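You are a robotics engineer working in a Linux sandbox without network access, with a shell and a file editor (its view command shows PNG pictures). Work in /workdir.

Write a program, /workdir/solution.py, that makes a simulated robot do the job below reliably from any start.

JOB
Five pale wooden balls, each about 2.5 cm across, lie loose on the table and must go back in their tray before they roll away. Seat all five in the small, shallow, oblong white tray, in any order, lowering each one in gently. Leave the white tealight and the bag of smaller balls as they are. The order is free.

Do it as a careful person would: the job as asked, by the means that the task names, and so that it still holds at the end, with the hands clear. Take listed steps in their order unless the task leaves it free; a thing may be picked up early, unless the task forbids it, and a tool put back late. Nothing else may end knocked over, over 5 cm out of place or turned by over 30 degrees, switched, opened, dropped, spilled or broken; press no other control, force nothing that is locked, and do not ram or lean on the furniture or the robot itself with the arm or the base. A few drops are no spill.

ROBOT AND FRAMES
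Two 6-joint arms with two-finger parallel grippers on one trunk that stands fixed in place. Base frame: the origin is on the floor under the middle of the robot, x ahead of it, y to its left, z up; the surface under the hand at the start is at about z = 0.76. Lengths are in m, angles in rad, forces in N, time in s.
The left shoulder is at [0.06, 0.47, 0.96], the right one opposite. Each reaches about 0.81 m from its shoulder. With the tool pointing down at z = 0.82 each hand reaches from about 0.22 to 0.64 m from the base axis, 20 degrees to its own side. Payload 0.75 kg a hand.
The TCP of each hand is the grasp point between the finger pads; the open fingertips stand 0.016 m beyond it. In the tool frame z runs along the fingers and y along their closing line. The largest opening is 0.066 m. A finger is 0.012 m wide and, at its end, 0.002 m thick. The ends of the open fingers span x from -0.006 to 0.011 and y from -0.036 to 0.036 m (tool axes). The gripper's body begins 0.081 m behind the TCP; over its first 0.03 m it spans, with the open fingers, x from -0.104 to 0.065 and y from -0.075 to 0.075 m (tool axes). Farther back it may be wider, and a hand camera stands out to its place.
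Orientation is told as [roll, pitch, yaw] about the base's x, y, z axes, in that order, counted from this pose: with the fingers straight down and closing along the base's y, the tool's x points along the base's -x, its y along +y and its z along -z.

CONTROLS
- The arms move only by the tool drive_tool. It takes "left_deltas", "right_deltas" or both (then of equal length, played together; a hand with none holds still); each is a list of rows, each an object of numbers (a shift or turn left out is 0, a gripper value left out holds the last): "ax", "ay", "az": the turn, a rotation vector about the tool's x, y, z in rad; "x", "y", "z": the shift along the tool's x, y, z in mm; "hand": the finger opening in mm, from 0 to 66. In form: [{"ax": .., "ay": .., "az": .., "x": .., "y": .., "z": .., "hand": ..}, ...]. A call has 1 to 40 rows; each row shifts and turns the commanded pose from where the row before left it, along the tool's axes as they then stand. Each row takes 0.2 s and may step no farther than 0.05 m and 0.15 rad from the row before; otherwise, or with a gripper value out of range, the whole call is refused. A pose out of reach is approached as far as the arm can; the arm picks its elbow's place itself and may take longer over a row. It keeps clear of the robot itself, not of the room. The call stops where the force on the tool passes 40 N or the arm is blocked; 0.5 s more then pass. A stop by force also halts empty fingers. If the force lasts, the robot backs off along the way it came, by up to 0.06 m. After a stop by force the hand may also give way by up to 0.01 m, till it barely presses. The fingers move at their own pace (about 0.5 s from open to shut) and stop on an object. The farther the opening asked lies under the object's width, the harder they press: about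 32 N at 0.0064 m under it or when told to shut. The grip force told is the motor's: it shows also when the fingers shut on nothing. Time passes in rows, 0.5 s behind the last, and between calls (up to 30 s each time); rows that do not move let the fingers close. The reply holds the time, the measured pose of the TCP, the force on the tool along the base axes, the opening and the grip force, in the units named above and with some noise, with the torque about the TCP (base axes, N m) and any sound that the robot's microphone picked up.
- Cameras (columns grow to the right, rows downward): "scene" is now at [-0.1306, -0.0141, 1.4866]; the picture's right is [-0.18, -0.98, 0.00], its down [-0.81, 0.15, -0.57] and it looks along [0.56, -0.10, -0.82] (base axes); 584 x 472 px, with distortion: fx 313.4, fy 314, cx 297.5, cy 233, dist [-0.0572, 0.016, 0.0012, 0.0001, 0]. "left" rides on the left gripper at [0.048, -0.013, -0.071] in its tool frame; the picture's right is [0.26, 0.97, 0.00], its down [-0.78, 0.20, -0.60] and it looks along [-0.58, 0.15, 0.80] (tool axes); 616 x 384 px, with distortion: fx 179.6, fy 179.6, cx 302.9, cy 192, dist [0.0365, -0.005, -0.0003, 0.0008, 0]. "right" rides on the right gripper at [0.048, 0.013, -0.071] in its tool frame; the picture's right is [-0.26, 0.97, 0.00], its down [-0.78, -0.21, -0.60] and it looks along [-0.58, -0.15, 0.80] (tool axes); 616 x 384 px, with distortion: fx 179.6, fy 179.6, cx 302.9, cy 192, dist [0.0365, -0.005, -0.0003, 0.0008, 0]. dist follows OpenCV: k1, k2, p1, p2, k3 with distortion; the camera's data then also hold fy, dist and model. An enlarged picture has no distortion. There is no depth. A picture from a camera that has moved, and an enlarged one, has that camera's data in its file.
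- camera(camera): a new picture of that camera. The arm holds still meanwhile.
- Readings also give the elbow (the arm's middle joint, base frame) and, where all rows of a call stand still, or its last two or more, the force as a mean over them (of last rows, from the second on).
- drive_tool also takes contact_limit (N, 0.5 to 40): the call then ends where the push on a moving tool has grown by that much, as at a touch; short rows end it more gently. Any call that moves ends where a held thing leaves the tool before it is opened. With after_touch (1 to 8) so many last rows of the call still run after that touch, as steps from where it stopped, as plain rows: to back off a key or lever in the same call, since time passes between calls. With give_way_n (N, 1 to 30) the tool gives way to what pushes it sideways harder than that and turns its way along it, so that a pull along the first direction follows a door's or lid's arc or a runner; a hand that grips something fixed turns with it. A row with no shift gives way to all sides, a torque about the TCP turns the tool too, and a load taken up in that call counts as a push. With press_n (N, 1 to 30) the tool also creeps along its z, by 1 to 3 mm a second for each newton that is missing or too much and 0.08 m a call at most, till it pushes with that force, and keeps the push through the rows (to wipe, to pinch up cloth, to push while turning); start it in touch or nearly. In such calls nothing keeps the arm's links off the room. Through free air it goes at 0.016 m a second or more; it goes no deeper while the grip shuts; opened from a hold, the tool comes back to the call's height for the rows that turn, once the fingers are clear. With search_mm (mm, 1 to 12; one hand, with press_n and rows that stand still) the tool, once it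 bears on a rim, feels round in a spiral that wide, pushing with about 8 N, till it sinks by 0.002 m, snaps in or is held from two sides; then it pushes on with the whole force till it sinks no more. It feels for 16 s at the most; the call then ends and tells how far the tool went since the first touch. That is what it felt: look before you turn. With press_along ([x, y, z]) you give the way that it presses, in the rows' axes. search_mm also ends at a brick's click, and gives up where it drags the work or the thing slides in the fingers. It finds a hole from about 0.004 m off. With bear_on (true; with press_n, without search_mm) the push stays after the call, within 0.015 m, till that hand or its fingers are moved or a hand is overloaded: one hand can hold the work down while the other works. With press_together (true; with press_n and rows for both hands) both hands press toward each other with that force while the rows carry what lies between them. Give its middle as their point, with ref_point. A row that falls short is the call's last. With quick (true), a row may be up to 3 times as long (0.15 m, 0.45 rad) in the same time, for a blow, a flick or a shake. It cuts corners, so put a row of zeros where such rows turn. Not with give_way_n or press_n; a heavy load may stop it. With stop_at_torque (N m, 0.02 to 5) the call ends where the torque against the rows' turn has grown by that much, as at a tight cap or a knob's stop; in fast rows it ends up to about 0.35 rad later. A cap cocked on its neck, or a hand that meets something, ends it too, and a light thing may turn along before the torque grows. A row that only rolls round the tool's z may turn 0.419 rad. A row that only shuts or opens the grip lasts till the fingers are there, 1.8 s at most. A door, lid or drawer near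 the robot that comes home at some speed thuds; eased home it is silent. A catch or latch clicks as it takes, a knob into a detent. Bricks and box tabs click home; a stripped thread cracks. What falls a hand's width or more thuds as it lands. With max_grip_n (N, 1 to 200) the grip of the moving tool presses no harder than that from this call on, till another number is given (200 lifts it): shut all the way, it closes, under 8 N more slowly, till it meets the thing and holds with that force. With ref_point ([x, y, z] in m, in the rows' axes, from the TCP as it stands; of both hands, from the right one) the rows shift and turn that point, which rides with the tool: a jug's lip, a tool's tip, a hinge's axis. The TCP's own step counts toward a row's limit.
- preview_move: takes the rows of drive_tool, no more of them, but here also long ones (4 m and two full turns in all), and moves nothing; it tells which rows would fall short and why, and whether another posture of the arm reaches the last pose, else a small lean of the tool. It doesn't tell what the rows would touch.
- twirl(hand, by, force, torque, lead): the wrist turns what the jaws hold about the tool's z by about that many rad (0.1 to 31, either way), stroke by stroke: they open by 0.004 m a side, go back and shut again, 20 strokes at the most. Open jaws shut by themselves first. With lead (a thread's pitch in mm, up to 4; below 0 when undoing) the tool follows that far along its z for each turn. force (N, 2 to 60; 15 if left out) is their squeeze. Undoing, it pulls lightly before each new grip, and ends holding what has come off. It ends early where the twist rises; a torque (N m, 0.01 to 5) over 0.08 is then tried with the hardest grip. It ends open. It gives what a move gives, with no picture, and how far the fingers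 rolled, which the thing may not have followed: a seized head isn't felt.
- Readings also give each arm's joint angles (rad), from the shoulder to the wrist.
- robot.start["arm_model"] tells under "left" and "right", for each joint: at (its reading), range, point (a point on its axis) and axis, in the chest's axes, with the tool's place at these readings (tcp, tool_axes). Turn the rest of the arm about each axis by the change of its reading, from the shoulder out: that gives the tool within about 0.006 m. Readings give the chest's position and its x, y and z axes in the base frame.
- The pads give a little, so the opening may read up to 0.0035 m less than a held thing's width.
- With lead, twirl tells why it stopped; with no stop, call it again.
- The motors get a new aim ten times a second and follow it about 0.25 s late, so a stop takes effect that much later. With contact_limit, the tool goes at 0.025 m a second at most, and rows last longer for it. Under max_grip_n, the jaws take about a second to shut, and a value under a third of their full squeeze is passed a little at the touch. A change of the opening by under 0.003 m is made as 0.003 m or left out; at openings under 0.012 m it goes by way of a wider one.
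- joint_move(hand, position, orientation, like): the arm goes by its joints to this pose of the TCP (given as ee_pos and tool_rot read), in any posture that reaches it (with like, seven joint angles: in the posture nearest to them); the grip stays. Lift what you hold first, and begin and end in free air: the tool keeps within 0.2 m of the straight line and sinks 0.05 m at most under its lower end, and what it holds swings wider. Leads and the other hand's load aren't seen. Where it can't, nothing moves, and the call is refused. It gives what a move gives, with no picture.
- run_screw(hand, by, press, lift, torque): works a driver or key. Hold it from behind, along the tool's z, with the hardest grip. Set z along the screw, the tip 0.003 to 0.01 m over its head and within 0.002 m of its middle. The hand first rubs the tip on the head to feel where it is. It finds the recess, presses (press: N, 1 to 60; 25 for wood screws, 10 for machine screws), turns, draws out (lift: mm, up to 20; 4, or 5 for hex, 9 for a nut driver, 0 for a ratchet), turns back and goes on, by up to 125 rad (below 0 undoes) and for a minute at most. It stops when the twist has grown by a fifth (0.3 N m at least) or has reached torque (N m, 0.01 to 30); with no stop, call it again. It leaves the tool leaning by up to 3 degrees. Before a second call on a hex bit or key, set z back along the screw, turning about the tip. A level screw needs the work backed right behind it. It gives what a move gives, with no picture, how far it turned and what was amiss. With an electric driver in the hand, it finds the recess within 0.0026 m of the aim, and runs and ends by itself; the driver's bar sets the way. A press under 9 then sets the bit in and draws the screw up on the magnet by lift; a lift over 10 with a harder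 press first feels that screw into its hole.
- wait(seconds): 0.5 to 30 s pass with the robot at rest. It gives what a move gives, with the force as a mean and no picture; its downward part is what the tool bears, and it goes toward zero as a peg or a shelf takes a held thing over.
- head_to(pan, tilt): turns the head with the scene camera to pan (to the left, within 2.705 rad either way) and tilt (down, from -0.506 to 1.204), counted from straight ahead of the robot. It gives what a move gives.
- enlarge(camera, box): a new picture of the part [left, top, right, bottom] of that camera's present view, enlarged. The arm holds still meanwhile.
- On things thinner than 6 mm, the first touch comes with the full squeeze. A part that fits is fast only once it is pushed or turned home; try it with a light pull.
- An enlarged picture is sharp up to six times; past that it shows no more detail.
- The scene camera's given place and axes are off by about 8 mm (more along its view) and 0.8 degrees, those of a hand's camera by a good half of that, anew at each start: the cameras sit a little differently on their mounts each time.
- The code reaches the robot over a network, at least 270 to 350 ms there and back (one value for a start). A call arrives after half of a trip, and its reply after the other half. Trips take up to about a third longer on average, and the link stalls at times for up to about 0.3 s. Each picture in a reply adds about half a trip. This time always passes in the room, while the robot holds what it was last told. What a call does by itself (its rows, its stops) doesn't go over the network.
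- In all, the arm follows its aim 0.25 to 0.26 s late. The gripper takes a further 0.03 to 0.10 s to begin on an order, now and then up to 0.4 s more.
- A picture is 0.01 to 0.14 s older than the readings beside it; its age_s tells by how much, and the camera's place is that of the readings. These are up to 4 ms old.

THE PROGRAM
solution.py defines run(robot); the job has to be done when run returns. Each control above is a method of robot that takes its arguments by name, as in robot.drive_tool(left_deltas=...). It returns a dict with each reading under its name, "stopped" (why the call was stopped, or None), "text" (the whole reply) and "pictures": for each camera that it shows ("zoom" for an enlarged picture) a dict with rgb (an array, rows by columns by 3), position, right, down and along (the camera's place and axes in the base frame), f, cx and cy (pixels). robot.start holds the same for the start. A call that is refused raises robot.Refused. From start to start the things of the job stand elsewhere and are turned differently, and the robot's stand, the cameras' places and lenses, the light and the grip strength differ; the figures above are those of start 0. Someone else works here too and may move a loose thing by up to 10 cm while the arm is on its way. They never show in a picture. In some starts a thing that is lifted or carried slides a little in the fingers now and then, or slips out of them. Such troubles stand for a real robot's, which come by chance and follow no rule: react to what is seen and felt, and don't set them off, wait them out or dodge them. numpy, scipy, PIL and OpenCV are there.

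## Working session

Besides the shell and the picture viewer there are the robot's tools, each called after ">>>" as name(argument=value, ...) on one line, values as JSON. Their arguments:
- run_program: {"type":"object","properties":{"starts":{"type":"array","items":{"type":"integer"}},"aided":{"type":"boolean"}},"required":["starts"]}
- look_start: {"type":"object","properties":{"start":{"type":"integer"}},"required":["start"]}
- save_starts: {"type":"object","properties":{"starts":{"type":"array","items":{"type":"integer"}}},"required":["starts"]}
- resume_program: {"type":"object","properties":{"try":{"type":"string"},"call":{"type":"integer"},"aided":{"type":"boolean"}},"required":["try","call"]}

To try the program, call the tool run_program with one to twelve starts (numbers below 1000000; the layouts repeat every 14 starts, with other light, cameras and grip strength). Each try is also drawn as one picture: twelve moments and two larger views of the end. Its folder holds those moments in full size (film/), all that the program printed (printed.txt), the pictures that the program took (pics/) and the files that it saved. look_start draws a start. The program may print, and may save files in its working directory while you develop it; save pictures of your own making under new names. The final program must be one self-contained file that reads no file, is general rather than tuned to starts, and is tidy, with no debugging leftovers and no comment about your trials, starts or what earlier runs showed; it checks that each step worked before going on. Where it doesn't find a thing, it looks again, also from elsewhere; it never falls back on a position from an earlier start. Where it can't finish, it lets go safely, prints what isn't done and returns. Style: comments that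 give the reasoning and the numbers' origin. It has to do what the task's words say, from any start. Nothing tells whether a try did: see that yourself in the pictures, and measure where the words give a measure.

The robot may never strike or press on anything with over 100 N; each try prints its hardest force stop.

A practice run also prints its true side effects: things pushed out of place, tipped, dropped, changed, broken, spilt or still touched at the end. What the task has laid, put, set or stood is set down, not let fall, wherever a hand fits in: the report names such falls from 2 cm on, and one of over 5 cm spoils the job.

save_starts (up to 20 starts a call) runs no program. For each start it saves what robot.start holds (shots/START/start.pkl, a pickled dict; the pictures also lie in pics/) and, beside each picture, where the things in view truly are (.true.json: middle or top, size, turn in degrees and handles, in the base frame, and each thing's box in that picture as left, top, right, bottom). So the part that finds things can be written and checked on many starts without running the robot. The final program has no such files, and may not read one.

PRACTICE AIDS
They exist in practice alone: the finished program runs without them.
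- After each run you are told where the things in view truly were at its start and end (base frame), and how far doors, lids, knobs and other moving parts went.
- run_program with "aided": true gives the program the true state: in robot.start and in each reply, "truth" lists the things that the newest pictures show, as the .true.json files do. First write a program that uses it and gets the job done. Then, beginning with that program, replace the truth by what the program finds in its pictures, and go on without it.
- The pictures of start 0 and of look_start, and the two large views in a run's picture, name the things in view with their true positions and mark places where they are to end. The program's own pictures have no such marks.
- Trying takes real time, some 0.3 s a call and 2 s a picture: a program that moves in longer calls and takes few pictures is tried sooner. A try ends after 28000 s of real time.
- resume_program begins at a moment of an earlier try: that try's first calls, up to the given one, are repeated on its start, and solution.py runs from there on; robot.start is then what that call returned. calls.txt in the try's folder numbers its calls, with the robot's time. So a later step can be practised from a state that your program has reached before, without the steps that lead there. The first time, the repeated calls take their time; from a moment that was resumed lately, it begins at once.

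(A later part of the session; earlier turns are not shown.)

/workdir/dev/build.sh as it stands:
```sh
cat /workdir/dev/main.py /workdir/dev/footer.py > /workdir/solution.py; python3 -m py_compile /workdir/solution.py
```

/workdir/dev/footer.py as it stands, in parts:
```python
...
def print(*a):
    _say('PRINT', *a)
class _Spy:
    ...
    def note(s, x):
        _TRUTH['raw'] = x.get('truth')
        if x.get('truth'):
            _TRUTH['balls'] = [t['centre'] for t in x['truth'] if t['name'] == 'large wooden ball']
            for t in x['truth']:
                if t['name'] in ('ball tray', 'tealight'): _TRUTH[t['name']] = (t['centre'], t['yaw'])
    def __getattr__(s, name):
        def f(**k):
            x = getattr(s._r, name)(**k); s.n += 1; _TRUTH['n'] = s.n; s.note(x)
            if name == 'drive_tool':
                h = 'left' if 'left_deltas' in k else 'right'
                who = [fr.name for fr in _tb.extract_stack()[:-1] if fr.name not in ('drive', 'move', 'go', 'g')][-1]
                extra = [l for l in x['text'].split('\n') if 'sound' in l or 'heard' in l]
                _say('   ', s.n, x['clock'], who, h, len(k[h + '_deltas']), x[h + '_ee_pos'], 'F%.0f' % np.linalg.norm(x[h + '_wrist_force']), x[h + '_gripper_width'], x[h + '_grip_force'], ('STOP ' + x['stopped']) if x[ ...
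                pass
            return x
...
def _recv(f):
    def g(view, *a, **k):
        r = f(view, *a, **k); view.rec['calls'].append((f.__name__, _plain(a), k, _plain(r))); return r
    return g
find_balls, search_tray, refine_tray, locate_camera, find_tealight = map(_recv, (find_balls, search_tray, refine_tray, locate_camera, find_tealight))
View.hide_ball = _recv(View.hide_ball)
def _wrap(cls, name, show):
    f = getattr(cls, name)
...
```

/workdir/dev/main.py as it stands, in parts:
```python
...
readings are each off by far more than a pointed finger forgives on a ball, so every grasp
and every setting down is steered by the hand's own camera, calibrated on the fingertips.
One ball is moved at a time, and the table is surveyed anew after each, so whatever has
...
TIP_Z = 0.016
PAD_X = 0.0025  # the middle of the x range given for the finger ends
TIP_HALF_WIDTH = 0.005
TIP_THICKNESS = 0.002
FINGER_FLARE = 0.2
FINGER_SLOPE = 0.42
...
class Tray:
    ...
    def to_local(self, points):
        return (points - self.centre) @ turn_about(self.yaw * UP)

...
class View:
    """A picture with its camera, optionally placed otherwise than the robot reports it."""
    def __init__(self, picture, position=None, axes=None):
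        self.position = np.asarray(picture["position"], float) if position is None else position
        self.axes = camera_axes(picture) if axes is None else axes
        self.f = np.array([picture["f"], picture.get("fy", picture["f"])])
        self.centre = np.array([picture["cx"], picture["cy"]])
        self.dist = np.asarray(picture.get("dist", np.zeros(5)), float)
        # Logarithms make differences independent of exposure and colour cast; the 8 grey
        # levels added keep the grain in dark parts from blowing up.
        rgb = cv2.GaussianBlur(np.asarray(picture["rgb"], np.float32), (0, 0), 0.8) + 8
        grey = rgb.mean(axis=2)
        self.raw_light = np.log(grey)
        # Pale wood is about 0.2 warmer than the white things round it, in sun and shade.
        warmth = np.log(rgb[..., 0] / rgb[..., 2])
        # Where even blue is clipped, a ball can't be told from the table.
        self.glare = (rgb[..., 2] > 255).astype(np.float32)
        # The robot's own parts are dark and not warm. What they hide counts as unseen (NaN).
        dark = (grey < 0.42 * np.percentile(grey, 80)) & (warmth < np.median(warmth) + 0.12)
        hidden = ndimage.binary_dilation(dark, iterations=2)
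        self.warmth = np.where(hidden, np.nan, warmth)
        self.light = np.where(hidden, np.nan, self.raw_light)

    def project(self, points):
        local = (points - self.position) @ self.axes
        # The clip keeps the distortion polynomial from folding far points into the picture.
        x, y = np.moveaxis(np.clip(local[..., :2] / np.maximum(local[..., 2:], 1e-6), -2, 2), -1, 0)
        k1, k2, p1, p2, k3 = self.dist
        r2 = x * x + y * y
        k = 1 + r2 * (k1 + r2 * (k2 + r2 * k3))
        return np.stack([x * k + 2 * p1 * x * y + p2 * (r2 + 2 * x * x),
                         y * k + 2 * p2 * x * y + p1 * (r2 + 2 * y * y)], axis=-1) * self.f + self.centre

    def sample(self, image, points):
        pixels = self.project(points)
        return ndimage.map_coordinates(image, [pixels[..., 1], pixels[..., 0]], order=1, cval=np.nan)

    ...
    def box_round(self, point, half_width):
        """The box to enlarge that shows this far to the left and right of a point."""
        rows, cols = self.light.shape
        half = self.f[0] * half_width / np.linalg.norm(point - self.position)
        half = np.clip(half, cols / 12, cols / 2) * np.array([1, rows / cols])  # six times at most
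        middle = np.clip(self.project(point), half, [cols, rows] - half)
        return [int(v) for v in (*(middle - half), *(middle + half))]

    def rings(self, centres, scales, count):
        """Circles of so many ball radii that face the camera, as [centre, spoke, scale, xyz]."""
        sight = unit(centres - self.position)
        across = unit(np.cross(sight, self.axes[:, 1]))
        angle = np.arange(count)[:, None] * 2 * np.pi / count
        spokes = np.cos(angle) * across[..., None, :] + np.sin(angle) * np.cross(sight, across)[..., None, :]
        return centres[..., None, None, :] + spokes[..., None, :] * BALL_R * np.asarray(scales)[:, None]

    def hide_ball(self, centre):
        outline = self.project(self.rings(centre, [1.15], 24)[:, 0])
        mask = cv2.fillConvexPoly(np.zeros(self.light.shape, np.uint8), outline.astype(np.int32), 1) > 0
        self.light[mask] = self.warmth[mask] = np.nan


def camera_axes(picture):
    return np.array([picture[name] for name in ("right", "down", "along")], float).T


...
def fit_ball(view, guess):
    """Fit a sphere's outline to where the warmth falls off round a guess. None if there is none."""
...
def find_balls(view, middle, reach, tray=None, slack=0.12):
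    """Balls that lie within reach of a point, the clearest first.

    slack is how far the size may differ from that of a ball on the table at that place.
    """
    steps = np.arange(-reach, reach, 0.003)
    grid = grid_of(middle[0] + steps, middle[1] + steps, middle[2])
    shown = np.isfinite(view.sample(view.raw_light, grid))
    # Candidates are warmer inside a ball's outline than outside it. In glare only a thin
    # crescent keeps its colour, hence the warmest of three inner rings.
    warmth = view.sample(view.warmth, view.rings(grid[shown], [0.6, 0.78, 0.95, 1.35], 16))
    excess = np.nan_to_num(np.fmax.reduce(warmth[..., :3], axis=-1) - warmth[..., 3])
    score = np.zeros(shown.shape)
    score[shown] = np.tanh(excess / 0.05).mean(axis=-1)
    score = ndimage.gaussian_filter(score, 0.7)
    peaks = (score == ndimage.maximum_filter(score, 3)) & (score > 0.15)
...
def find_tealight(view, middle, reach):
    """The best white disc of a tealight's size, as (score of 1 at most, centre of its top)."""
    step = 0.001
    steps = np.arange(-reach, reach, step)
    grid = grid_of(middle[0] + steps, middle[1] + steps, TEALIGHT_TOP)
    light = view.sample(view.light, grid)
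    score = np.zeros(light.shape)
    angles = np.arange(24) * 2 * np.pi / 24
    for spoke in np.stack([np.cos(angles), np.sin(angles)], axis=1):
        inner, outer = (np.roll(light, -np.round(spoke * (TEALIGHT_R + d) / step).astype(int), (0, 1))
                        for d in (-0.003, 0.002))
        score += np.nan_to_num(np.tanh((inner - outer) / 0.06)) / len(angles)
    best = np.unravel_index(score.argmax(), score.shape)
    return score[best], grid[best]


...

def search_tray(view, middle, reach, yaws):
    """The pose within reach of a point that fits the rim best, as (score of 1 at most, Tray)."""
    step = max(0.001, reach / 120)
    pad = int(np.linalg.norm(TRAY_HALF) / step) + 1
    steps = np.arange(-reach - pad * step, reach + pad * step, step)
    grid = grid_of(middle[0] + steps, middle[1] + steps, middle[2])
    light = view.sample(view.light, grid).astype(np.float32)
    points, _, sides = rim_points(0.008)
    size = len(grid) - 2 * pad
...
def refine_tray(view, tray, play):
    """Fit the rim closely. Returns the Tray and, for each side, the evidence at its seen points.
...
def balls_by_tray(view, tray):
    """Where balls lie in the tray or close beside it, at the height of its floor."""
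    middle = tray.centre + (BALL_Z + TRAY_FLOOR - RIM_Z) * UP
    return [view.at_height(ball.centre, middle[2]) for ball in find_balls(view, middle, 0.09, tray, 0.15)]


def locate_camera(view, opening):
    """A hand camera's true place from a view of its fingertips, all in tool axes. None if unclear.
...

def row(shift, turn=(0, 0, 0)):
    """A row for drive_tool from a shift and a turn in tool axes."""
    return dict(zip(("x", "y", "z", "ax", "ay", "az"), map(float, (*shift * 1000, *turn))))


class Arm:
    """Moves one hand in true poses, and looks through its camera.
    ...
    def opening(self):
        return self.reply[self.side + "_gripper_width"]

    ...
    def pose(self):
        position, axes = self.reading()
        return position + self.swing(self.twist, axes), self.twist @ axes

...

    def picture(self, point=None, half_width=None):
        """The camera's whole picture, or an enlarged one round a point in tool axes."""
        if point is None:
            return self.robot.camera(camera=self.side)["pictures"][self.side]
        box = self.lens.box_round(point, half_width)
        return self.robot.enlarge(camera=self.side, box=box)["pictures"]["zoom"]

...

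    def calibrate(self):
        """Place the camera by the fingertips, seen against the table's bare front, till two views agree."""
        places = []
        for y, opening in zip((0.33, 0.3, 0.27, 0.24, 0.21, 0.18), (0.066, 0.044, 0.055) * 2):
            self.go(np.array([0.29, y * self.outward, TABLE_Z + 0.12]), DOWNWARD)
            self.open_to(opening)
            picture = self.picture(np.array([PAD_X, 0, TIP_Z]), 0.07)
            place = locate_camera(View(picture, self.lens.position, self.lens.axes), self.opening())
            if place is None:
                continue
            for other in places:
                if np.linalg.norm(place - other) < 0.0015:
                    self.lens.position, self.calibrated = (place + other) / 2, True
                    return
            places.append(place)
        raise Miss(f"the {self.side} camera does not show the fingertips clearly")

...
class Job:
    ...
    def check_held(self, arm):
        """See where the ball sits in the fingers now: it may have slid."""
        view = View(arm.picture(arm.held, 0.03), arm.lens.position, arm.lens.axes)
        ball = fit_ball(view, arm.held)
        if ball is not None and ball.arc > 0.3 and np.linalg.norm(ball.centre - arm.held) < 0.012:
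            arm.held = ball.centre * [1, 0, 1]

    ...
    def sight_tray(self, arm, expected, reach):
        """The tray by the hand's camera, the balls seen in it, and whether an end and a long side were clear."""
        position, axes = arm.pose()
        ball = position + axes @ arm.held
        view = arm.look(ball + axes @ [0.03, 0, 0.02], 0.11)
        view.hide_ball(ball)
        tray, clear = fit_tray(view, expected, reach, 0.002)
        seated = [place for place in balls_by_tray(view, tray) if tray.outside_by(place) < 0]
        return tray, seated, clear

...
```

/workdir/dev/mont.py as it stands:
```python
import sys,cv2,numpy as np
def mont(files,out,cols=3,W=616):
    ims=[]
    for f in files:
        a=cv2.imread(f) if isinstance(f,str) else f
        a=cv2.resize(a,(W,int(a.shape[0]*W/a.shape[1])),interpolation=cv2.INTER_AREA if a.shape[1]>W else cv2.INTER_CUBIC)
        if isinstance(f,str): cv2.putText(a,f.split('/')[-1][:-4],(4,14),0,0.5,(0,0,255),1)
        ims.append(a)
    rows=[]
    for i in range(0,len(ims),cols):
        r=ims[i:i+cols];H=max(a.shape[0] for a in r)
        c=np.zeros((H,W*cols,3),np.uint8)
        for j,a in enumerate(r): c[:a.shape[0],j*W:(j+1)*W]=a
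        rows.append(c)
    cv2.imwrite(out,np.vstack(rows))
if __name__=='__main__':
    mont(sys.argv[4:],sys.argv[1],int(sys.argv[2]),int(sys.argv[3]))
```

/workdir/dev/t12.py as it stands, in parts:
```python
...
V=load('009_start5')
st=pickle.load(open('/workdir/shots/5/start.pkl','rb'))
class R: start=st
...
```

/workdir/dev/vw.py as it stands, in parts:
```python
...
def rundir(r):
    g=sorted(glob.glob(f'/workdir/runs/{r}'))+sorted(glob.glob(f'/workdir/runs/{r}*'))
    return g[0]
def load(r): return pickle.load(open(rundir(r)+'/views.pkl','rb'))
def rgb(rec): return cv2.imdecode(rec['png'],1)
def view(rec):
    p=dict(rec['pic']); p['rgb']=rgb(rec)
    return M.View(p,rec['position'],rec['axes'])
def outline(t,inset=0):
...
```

View /workdir/tmp.png

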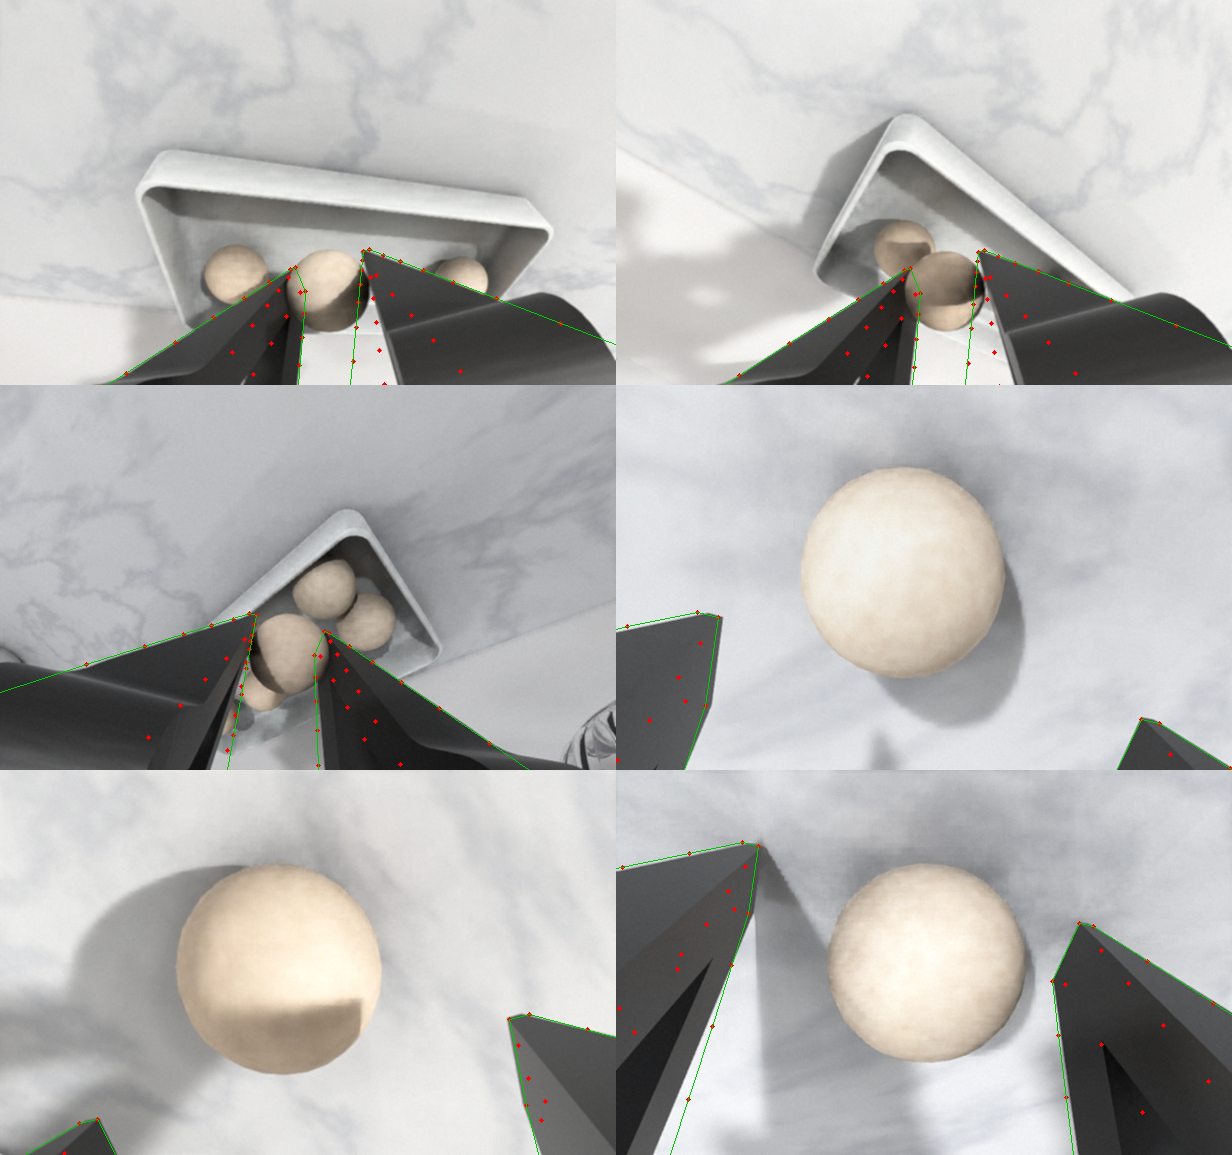

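```bash
cd /workdir/dev; awk '/^sight_tray \[v16\]/,/^survey \[v23\]/' ../runs/009_start5/log.txt | cut -c1-220; awk '/^sight_tray \[v32\]/,/^survey \[v39\]/' ../runs/009_start5/log.txt | cut -c1-220; python3 vw.py 009_start5 16 17 32 33 47 23
```

```text
sight_tray [v16] [ True  True] vs expected [-1.1, 3.2, -0.0] -1.9 err [1.1, 2.0, -4.1] -2.4 ev [(10, 1.0), (9, 0.51), (14, 1.0), (22, 0.92)] balls []
    34 47.3 carry left 3 [0.4469, 0.0532, 0.8145] F32 0.0233 19.0  | off [2.0, -0.4, -1.0] 0.3
sight_tray [v17] [ True  True] vs expected [-1.2, -0.3, -0.3] -0.1 err [-0.1, 1.7, -4.4] -2.5 ev [(13, 0.98), (0, 0), (10, 1.0), (21, 0.93)] balls []
check_held [v18] [0.8, 0.0, 6.6]
    37 49.7 lower left 3 [0.4434, 0.0535, 0.809] F29 0.0233 18.8  | off [-0.3, -0.4, 2.4] 0.2
    38 51.7 lower left 6 [0.4427, 0.054, 0.7947] F6 0.0233 18.2  | off [-1.0, 0.1, -1.9] 0.3
    39 53.3 lower left 4 [0.4452, 0.0545, 0.7887] F25 0.0233 18.5  | off [1.5, 0.5, 1.1] 0.2
    40 55.1 lower left 5 [0.443, 0.0528, 0.7794] F9 0.0233 17.9  | off [-0.6, -1.2, 1.8] 0.2
    41 56.3 lower left 2 [0.4439, 0.0523, 0.7793] F13 0.0235 18.5  | off [0.3, -1.6, 4.7] 0.6
    42 57.4 lower left 1 [0.4439, 0.0522, 0.7792] F13 0.0233 18.9 
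    43 58.6 open_to left 1 [0.4441, 0.0526, 0.7792] F13 0.0321 0.0 
    44 60.0 lower left 3 [0.4424, 0.0534, 0.7854] F9 0.0323 0.0  | off [-1.7, 1.0, -3.9] 0.6
    45 61.8 lower left 5 [0.4439, 0.0516, 0.8195] F9 0.0323 0.2  | off [-0.1, -0.7, 0.3] 0.4
lower [v18] at [443.9, 55.4, 771.9] lean 5 roll 2
    46 63.4 rise left 4 [0.4433, 0.052, 0.8712] F9 0.0323 0.1  | off [-0.6, 0.4, 0.1] 0.1
    47 67.4 park left 16 [0.2993, 0.491, 0.9953] F12 0.0323 0.1  | off [-0.4, 1.1, -4.2] 1.7
survey [v23] tray ([447.6, 2.3], 97.7) loose [[482.5, 150.7], [352.8, -50.6], [379.8, -314.6], [432.0, -242.5]] seated [[52.9, -2.5]] tea [ 0.354 -0.14   0.775]
sight_tray [v32] [ True  True] vs expected [-2.0, 0.5, 1.0] 0.2 err [-1.3, -1.2, 0.7] -0.1 ev [(0, 0), (12, 0.85), (12, 1.0), (14, 0.85)] balls []
    77 107.3 carry right 3 [0.4527, -0.0504, 0.8183] F21 0.0211 19.5  | off [0.5, -0.1, -1.5] 0.3
sight_tray [v33] [ True  True] vs expected [0.4, -0.0, 0.4] -0.5 err [-0.8, -1.2, 1.1] -0.6 ev [(0, 0), (12, 0.52), (9, 1.0), (10, 0.79)] balls []
check_held [v34] [0.1, -0.0, 0.9]
    80 109.7 lower right 3 [0.4531, -0.0506, 0.8093] F9 0.0211 19.7  | off [0.7, -0.6, -0.4] 0.5
    81 111.3 lower right 4 [0.4536, -0.0503, 0.8] F5 0.0211 19.3  | off [1.0, -0.1, 0.4] 0.3
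    82 113.2 lower right 5 [0.4522, -0.0505, 0.7908] F7 0.0211 19.4  | off [-0.5, -0.4, 0.1] 0.4
    83 115.0 lower right 5 [0.4544, -0.0479, 0.7836] F12 0.0211 19.2  | off [1.7, 2.2, 2.9] 0.5
    84 116.0 lower right 1 [0.4546, -0.0477, 0.7835] F18 0.0211 19.7 
    85 117.2 open_to right 1 [0.4539, -0.0471, 0.7837] F22 0.0321 0.1 
    86 118.5 lower right 3 [0.4546, -0.0491, 0.7953] F8 0.0321 0.0  | off [0.2, -1.5, 1.8] 0.4
    87 120.2 lower right 4 [0.4549, -0.0478, 0.8233] F7 0.0321 0.1  | off [0.5, -0.2, -0.2] 0.3
lower [v34] at [450.8, -50.8, 775.7] lean 5 roll -4
    88 121.8 rise right 4 [0.4545, -0.0475, 0.872] F7 0.0321 0.1  | off [-0.4, 0.3, -0.0] 0.3
    89 126.0 park right 17 [0.2976, -0.4867, 0.9963] F11 0.0321 0.0  | off [-2.7, 3.4, -3.9] 1.4
survey [v39] tray ([444.8, 1.8], 96.9) loose [[482.5, 150.7], [379.8, -314.6], [432.0, -242.5]] seated [[-50.9, -6.9], [53.1, -4.0]] tea [ 0.354 -0.141  0.775]
```

View /workdir/tmp.png

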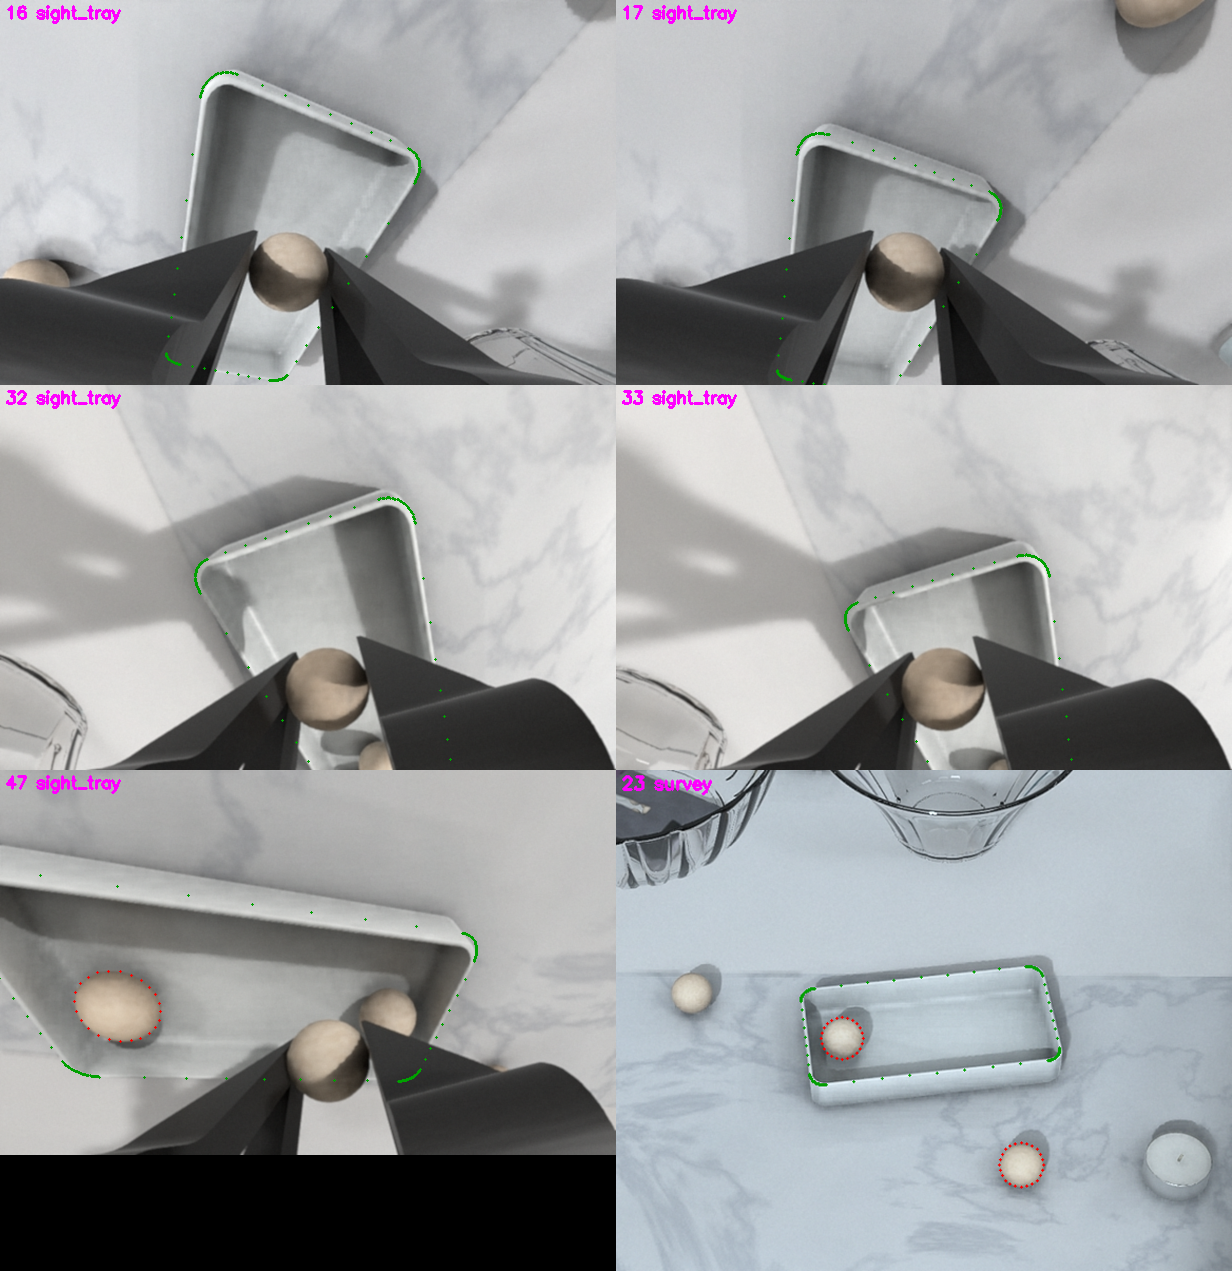

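```bash
cd /workdir/dev; cat > t13.py <<'EOF'
from vw import *
V=load(sys.argv[1]); last=None
for i,r in enumerate(V):
    t=r['truth'].get('ball tray')
    if t and (last is None or np.linalg.norm(np.array(t[0])-last[0])>0.0003 or abs(t[1]-last[1])>0.3):
        print(i,r['truth']['n'],r['stack'][-2],t); last=(np.array(t[0]),t[1])
EOF
python3 t13.py 009_start5; python3 -c "
from vw import *
V=load('009_start5'); 
for t in V[7]['truth']['raw']: print(t)"
```

```text
{'name': 'large wooden ball', 'centre': [0.477, 0.149, 0.772], 'size': [0.025, 0.025, 0.025], 'yaw': -23.0, 'tilt': 0, 'foot_top_z': [0.76, 0.785]}
{'name': 'ball tray', 'centre': [0.449, 0.002, 0.772], 'size': [0.15, 0.075, 0.024], 'yaw': 98.0, 'tilt': 0, 'foot_top_z': [0.76, 0.784]}
{'name': 'large wooden ball', 'centre': [0.379, 0.173, 0.772], 'size': [0.025, 0.025, 0.025], 'yaw': 131.0, 'tilt': 0, 'foot_top_z': [0.76, 0.785]}
{'name': 'large wooden ball', 'centre': [0.431, -0.241, 0.772], 'size': [0.025, 0.025, 0.025], 'yaw': 48.0, 'tilt': 0, 'foot_top_z': [0.76, 0.785]}
{'name': 'large wooden ball', 'centre': [0.38, -0.313, 0.772], 'size': [0.025, 0.025, 0.025], 'yaw': -67.0, 'tilt': 0, 'foot_top_z': [0.76, 0.785]}
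{'name': 'large wooden ball', 'centre': [0.351, -0.051, 0.772], 'size': [0.025, 0.025, 0.025], 'yaw': -39.0, 'tilt': 0, 'foot_top_z': [0.76, 0.785]}
{'name': 'round wooden plaque', 'centre': [0.55, -0.55, 0.766], 'size': [0.12, 0.12, 0.012], 'yaw': -70.0, 'tilt': 0, 'foot_top_z': [0.76, 0.772]}
{'name': 'sanding block', 'centre': [0.545, -0.685, 0.775], 'size': [0.11, 0.062, 0.03], 'yaw': -15.0, 'tilt': 0, 'foot_top_z': [0.76, 0.79]}
{'name': 'turntable plate', 'centre': [0.628, -0.342, 0.782], 'moves': 'turns', 'axis': [0.0, 0.0, 1.0], 'pivot': [0.628, -0.342, 0.777], 'now': 0.0, 'shut_open': [0.0, 360.0]}
{'name': 'tealight', 'centre': [0.354, -0.14, 0.768], 'size': [0.038, 0.038, 0.017], 'yaw': -90.0, 'tilt': 0, 'foot_top_z': [0.76, 0.777]}
{'name': 'outlet switch', 'centre': [0.672, -0.611, 0.798], 'moves': 'turns', 'axis': [1.0, 0.0, 0.0], 'pivot': [0.672, -0.61, 0.797], 'now': 14.0, 'shut_open': [-14.0, 14.0]}Traceback (most recent call last):
  File "/workdir/dev/t13.py", line 6, in <module>
    print(i,r['truth']['n'],r['stack'][-2],t); last=(np.array(t[0]),t[1])
            ~~~~~~~~~~^^^^^
KeyError: 'n'
```

```bash
cd /workdir/dev; sed -i "s/r\['truth'\]\['n'\]/r['truth'].get('n')/" t13.py; python3 t13.py 009_start5; python3 -c "
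from vw import *
V=load('009_start5'); 
for i in (23,39,53,100):
  print(i,[t['centre'] for t in V[i]['truth']['raw'] if t['name'] in('ball tray','large wooden ball')])"; nproc; free -g
```

```text
0 None __init__ ([0.449, 0.002, 0.772], 98.0)
19 48 survey ([0.445, 0.002, 0.772], 98.0)
35 90 survey ([0.442, 0.001, 0.772], 97.0)
49 126 survey ([0.445, -0.001, 0.772], 97.0)
96 225 survey ([0.444, 0.002, 0.772], 97.0)
23 [[0.477, 0.149, 0.772], [0.445, 0.002, 0.772], [0.439, 0.054, 0.776], [0.431, -0.241, 0.772], [0.38, -0.313, 0.772], [0.351, -0.051, 0.772]]
39 [[0.477, 0.149, 0.772], [0.442, 0.001, 0.772], [0.438, 0.054, 0.776], [0.431, -0.241, 0.772], [0.38, -0.313, 0.772], [0.454, -0.048, 0.776]]
53 [[0.477, 0.149, 0.772], [0.445, -0.001, 0.772], [0.439, 0.053, 0.776], [0.431, -0.241, 0.772], [0.43, 0.024, 0.776], [0.455, -0.048, 0.776]]
100 [[0.477, 0.149, 0.772], [0.444, 0.002, 0.772], [0.439, 0.057, 0.776], [0.45, -0.007, 0.776], [0.415, 0.05, 0.776], [0.455, -0.047, 0.776]]
2
               total        used        free      shared  buff/cache   available
Mem:               3           0           3           0           0           3
Swap:              0           0           0
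```

```bash
cd /workdir/dev; cp main.py main_v2.py; python3 - <<'EOF'
import re
s=open('main.py').read()
old=s[s.index("        grey = rgb.mean(axis=2)\n"):s.index("    def project(self, points):")]
new='''        self.light = np.log(rgb.mean(axis=2))
        # Pale wood is about 0.2 warmer than the white things round it, in sun and shade.
        self.warmth = np.log(rgb[..., 0] / rgb[..., 2])
        # Where even blue is clipped, a ball can't be told from the table.
        self.glare = (rgb[..., 2] > 255).astype(np.float32)

'''
s=s.replace(old,new)
old=s[s.index("    def hide_ball(self, centre):"):s.index("def camera_axes(picture):")]
new='''    def hide(self, points):
        """What a convex body with these corners covers counts as unseen (NaN)."""
        outline = cv2.convexHull(self.project(points).astype(np.int32))
        mask = cv2.fillConvexPoly(np.zeros(self.light.shape, np.uint8), outline, 1) > 0
        self.light[mask] = self.warmth[mask] = np.nan


'''
s=s.replace(old,new)
s=s.replace("shown = np.isfinite(view.sample(view.raw_light, grid))","shown = np.isfinite(view.sample(view.glare, grid))")
s=s.replace("view.raw_light","view.light")
old=s[s.index("    def picture(self, point=None"):s.index("    def calibrate(self):")]
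new='''    def view(self, point, half_width):
        """An enlarged view round a point, all in tool axes."""
        picture = self.robot.enlarge(camera=self.side, box=self.lens.box_round(point, half_width))["pictures"]["zoom"]
        return View(picture, self.lens.position, self.lens.axes)

    def look(self, point, half_width):
        """The same in the base frame, with what the fingers and a held ball cover counted as unseen."""
        position, axes = self.pose()
        view = self.view((point - position) @ axes, half_width)
        for body in finger_bodies(self.opening()):
            view.hide(body)
        if self.held is not None:
            view.hide(view.rings(self.held, [1.3], 24)[:, 0])  # widely, since it may have slid
        view.position, view.axes = position + axes @ view.position, axes @ view.axes
        return view

'''
s=s.replace(old,new)
s=s.replace('''            picture = self.picture(np.array([PAD_X, 0, TIP_Z]), 0.07)
            place = locate_camera(View(picture, self.lens.position, self.lens.axes), self.opening())
''','''            place = locate_camera(self.view(np.array([PAD_X, 0, TIP_Z]), 0.07), self.opening())
''')
s=s.replace('''        view = View(arm.picture(arm.held, 0.03), arm.lens.position, arm.lens.axes)
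        ball = fit_ball(view, arm.held)
''','''        ball = fit_ball(arm.view(arm.held, 0.03), arm.held)
''')
s=s.replace("        view.hide_ball(ball)\n","")
s=s.replace('''def row(shift, turn=(0, 0, 0)):''','''def finger_bodies(opening):
    """Corners, in tool axes, of each finger's wedge and of the 5 cm wide boss at its root, with 1 mm to spare."""
    for side in (-1, 1):
        for first, wider in ((-0.001, 0.001), (0.045, 0.012)):
            yield np.array([[PAD_X + x * (TIP_HALF_WIDTH + FINGER_FLARE * back + wider), side * (opening / 2 + out), TIP_Z - back]
                            for back in np.linspace(first, 0.08, 9) for x in (-1, 1)
                            for out in (-0.001, TIP_THICKNESS + FINGER_SLOPE * back + 0.001)])


def row(shift, turn=(0, 0, 0)):''')
open('main.py','w').write(s)
f=open('footer.py').read()
f=f.replace("View.hide_ball = _recv(View.hide_ball)\n",'''_look = Arm.look
def g(self, *a):
    v = _look(self, *a); v.rec.update(position=v.position, axes=v.axes, hidden=np.packbits(np.isnan(v.light)), tool=self.pose(), held=self.held, opening=self.opening(), side=self.side); return v
Arm.look = g
''')
f=f.replace("s.n += 1; _TRUTH['n'] = s.n; s.note(x)","s.n += 1; _TRUTH['n'] = s.n; s.note(x)\n            if s.n > 600: raise RuntimeError('too many calls')")
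open('footer.py','w').write(f)
v=open('vw.py').read()
v=v.replace("    return M.View(p,rec['position'],rec['axes'])","""    v=M.View(p,rec['position'],rec['axes'])
    if 'hidden' in rec:
        m=np.unpackbits(rec['hidden'])[:v.light.size].reshape(v.light.shape)>0; v.light[m]=v.warmth[m]=np.nan
    return v""")
open('vw.py','w').write(v)
EOF
cat > t14.py <<'EOF'
# re-run hand-camera tray fits of run 009 with the geometric mask
from vw import *
import pickle,re
V=load('009_start5')
st=pickle.load(open('/workdir/shots/5/start.pkl','rb'))
class R: start=st
L=open(rundir('009_start5')+'/log.txt').read().split('\n')
cal={l.split("'")[1]:np.array(eval(l[l.index('[',l.index('True')):l.rindex(']')+1]))/1000 for l in L if l.startswith('calibrate')}
side=None; ims=[]; n=0
for l in L:
    if l.startswith('choose') and "'" in l: side=l.split("'")[1]
    if not l.startswith('sight_tray'): continue
    i=int(re.search(r'\[v(\d+)\]',l).group(1)); rec=V[i]
    a=M.Arm(R,side); v=view(rec)
    axes=v.axes@a.lens.axes.T; pos=v.position-axes@cal[side]
    for b in M.finger_bodies(0.0233): v.hide(pos+b@axes.T)
    ball=[c for c in rec['calls'] if c[0]=='hide_ball'][0][1][0]
    v.hide(v.rings(ball,[1.3],24)[:,0])
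    c=[c for c in rec['calls'] if c[0]=='search_tray'][0][1]
    guess=M.Tray(c[0],np.mean(c[2])); 
    sc,t0=M.search_tray(v,c[0],c[1],c[2])
    t,ev=M.refine_tray(v,t0,[0.004,0.004,0.002,0.03])
    T=rec['truth']['ball tray']
    print(i,side,c[1],'%.2f'%sc,((t.centre-T[0]-[0,0,.012])*1000).round(1),round((np.degrees(t.yaw)-T[1]+90)%180-90,1),[(len(x),round(float(np.mean(x)),2) if len(x) else 0) for x in ev],[(t.to_local(b)[:2]*1000).round().tolist() for b in M.balls_by_tray(v,t)])
    if i in (46,60,94,107,119,167):
        im=np.ascontiguousarray(rgb(rec)[...,::-1]); m=np.isnan(v.light); im[m]=(im[m]*0.5+np.array([0,0,120])).astype(np.uint8)
        for p in v.project(outline(t)): cv2.circle(im,tuple(int(x) for x in p),1,(0,160,0),-1)
        ims.append(im)
    n+=1
    if n>26: break
mont(ims,'/workdir/tmp.png',2,616)
EOF
python3 t14.py
```

```text
16 left 0.05 0.44 [ 0.9  2.4 -4.1] -2.5 [(15, 1.0), (3, 0.46), (11, 1.0), (20, 0.91)] []
17 left 0.007 0.33 [-0.2  1.6 -4.4] -2.4 [(15, 0.98), (0, 0), (6, 1.0), (18, 0.93)] []
32 right 0.05 0.27 [-2.4 -1.5  0.5] 1.5 [(0, 0), (15, 0.85), (9, 1.0), (9, 0.85)] []
33 right 0.007 0.19 [ 0.8 -1.   0.8] -1.7 [(0, 0), (15, 0.61), (4, 0.99), (5, 0.7)] []
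46 right 0.05 0.25 [-9.4  0.2 -0.4] 4.3 [(0, 0), (11, 0.96), (33, 1.0), (0, 0)] [[-51.0, -7.0]]
47 right 0.007 0.35 [-6.4 -0.3 -1.1] 5.0 [(4, 0.98), (9, 0.85), (31, 1.0), (2, 0.53)] [[-50.0, -7.0], [54.0, -5.0]]
60 right 0.05 0.26 [-11.   -0.1  -1.3] 3.9 [(0, 0), (15, 0.92), (12, 1.0), (2, 0.62)] [[-48.0, -5.0]]
66 right 0.05 0.25 [-11.4   0.2  -0.5] 3.9 [(0, 0), (15, 0.95), (12, 0.99), (3, 0.78)] [[-48.0, -4.0]]
72 right 0.05 0.24 [-11.5  -0.   -0.9] 4.1 [(0, 0), (15, 0.94), (12, 1.0), (2, 0.73)] [[-48.0, -4.0]]
93 right 0.05 0.26 [-12.5   1.3   0. ] 5.9 [(0, 0), (15, 0.94), (13, 0.99), (3, 0.57)] [[-48.0, -4.0]]
94 right 0.007 0.34 [-9.6 -1.7 -1.1] 7.1 [(0, 0), (15, 1.0), (23, 1.0), (10, 0.76)] [[-48.0, -5.0]]
107 left 0.05 0.24 [ 4.3  1.9 -3.2] 1.4 [(15, 0.93), (0, 0), (9, 1.0), (10, 0.25)] [[53.0, -4.0], [51.0, 20.0]]
113 left 0.05 0.25 [ 3.8  2.  -2.6] 0.9 [(15, 0.97), (0, 0), (7, 1.0), (10, 0.46)] [[54.0, -4.0], [49.0, 19.0]]
119 left 0.05 0.25 [ 3.8  2.6 -3.6] 0.2 [(15, 0.99), (0, 0), (8, 0.99), (9, 0.31)] [[54.0, -3.0]]
137 left 0.05 0.23 [ 1.8  1.1 -3.4] -2.5 [(15, 1.0), (0, 0), (11, 1.0), (9, 0.05)] [[53.0, -5.0], [49.0, 20.0]]
143 left 0.05 0.22 [-0.1  0.9 -3. ] -3.9 [(15, 1.0), (0, 0), (10, 1.0), (9, 0.03)] [[54.0, -4.0]]
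149 left 0.05 0.22 [ 1.3  0.7 -3.7] -3.5 [(15, 1.0), (0, 0), (10, 1.0), (9, 0.03)] [[53.0, -4.0]]
167 left 0.05 0.24 [ 5.7  2.2 -1.6] 1.7 [(15, 0.95), (0, 0), (9, 0.98), (9, 0.33)] [[54.0, -4.0]]
173 left 0.05 0.22 [ 1.5  2.  -2.7] -2.4 [(15, 0.99), (0, 0), (9, 1.0), (10, -0.01)] [[54.0, -5.0], [51.0, 19.0]]
179 left 0.05 0.22 [ 2.6  2.  -3.7] -0.8 [(15, 1.0), (0, 0), (10, 1.0), (10, -0.03)] [[54.0, -6.0]]
197 left 0.05 0.22 [ 5.4  3.  -2.2] 2.1 [(15, 0.92), (0, 0), (8, 1.0), (11, 0.25)] [[54.0, -4.0]]
203 left 0.05 0.24 [ 0.3  2.6 -2.8] -2.9 [(15, 0.99), (0, 0), (10, 0.99), (10, 0.07)] [[54.0, -5.0], [49.0, 19.0]]
209 left 0.05 0.21 [ 0.8  2.4 -2.8] -2.2 [(15, 1.0), (0, 0), (10, 0.99), (10, -0.04)] [[53.0, -5.0]]
227 left 0.05 0.22 [ 5.1  2.6 -2.3] 1.3 [(15, 0.93), (0, 0), (8, 0.99), (10, 0.29)] [[54.0, -4.0], [50.0, 20.0]]
233 left 0.05 0.21 [ 4.2  2.1 -1.6] 1.1 [(15, 0.96), (0, 0), (7, 0.99), (10, 0.37)] [[54.0, -3.0]]
239 left 0.05 0.23 [ 5.3  2.4 -1.8] 1.5 [(15, 0.95), (0, 0), (7, 0.99), (11, 0.16)] [[54.0, -3.0], [51.0, 21.0]]
257 left 0.05 0.26 [ 1.4  2.  -4.1] -2.2 [(15, 1.0), (0, 0), (12, 1.0), (11, 0.08)] [[53.0, -5.0]]
```

View /workdir/tmp.png

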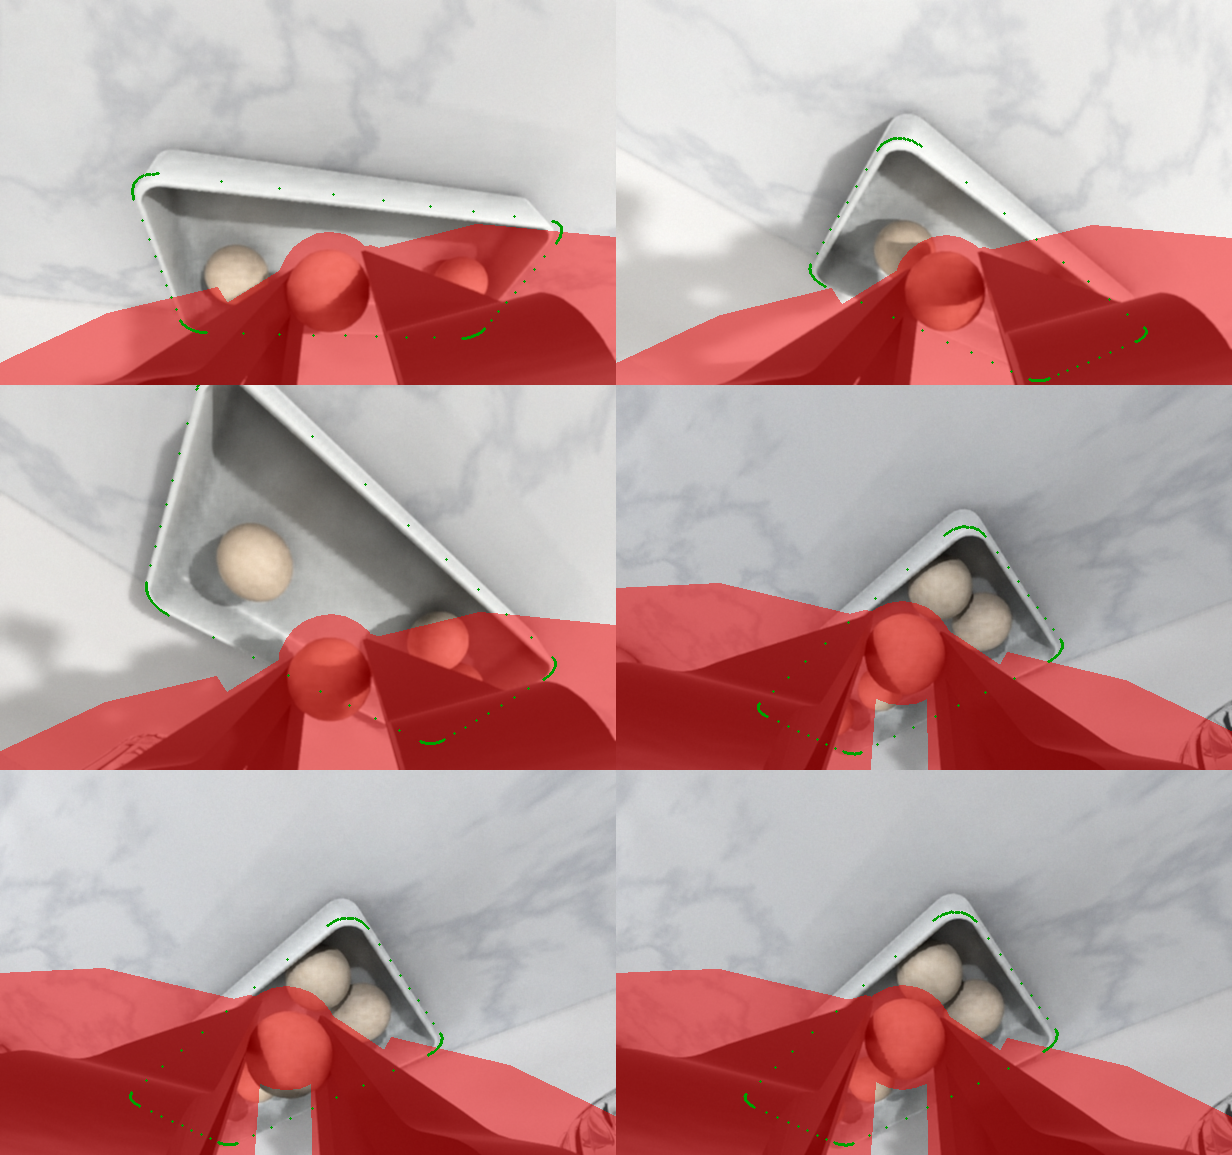

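```bash
cd /workdir/dev; cat > t15.py <<'EOF'
from vw import *
import pickle,re
V=load('009_start5')
st=pickle.load(open('/workdir/shots/5/start.pkl','rb'))
class R: start=st
L=open(rundir('009_start5')+'/log.txt').read().split('\n')
cal={l.split("'")[1]:np.array(eval(l[l.index('[',l.index('True')):l.rindex(']')+1]))/1000 for l in L if l.startswith('calibrate')}
def bodies(opening,first,wider,out0):
    for side in (-1,1):
        for f,w,o in ((-0.001,0.001,-0.001),(first,wider,out0)):
            yield np.array([[M.PAD_X + x * (M.TIP_HALF_WIDTH + M.FINGER_FLARE * back + w), side * (opening / 2 + out), M.TIP_Z - back]
                            for back in np.linspace(f, 0.08, 9) for x in (-1, 1)
                            for out in (o, M.TIP_THICKNESS + M.FINGER_SLOPE * back + 0.001)])
cases=[]
for i,side,op in ((46,'right',.0233),(107,'left',.0233),(94,'right',.0233)):
    a=M.Arm(R,side); v=view(V[i]); cases.append((v,rgb(V[i]),a.lens.axes,cal[side],op))
for side in ('left','right'):
    a=M.Arm(R,side); p=st['pictures'][side]; cases.append((M.View(p),p['rgb'],a.lens.axes,cal[side],0.066))
ims=[]
for v,im,la,c,op in cases:
    v.axes=la; v.position=c
    im=np.ascontiguousarray(im[...,::-1])
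    for b in bodies(op,float(sys.argv[1]),float(sys.argv[2]),float(sys.argv[3])): v.hide(b)
    m=np.isnan(v.light); im[m]=(im[m]*0.7+np.array([0,0,70])).astype(np.uint8); ims.append(im)
mont(ims,'/workdir/tmp.png',2,616)
EOF
python3 t15.py 0.055 0.005 0.01
```

```text
(no output)
```

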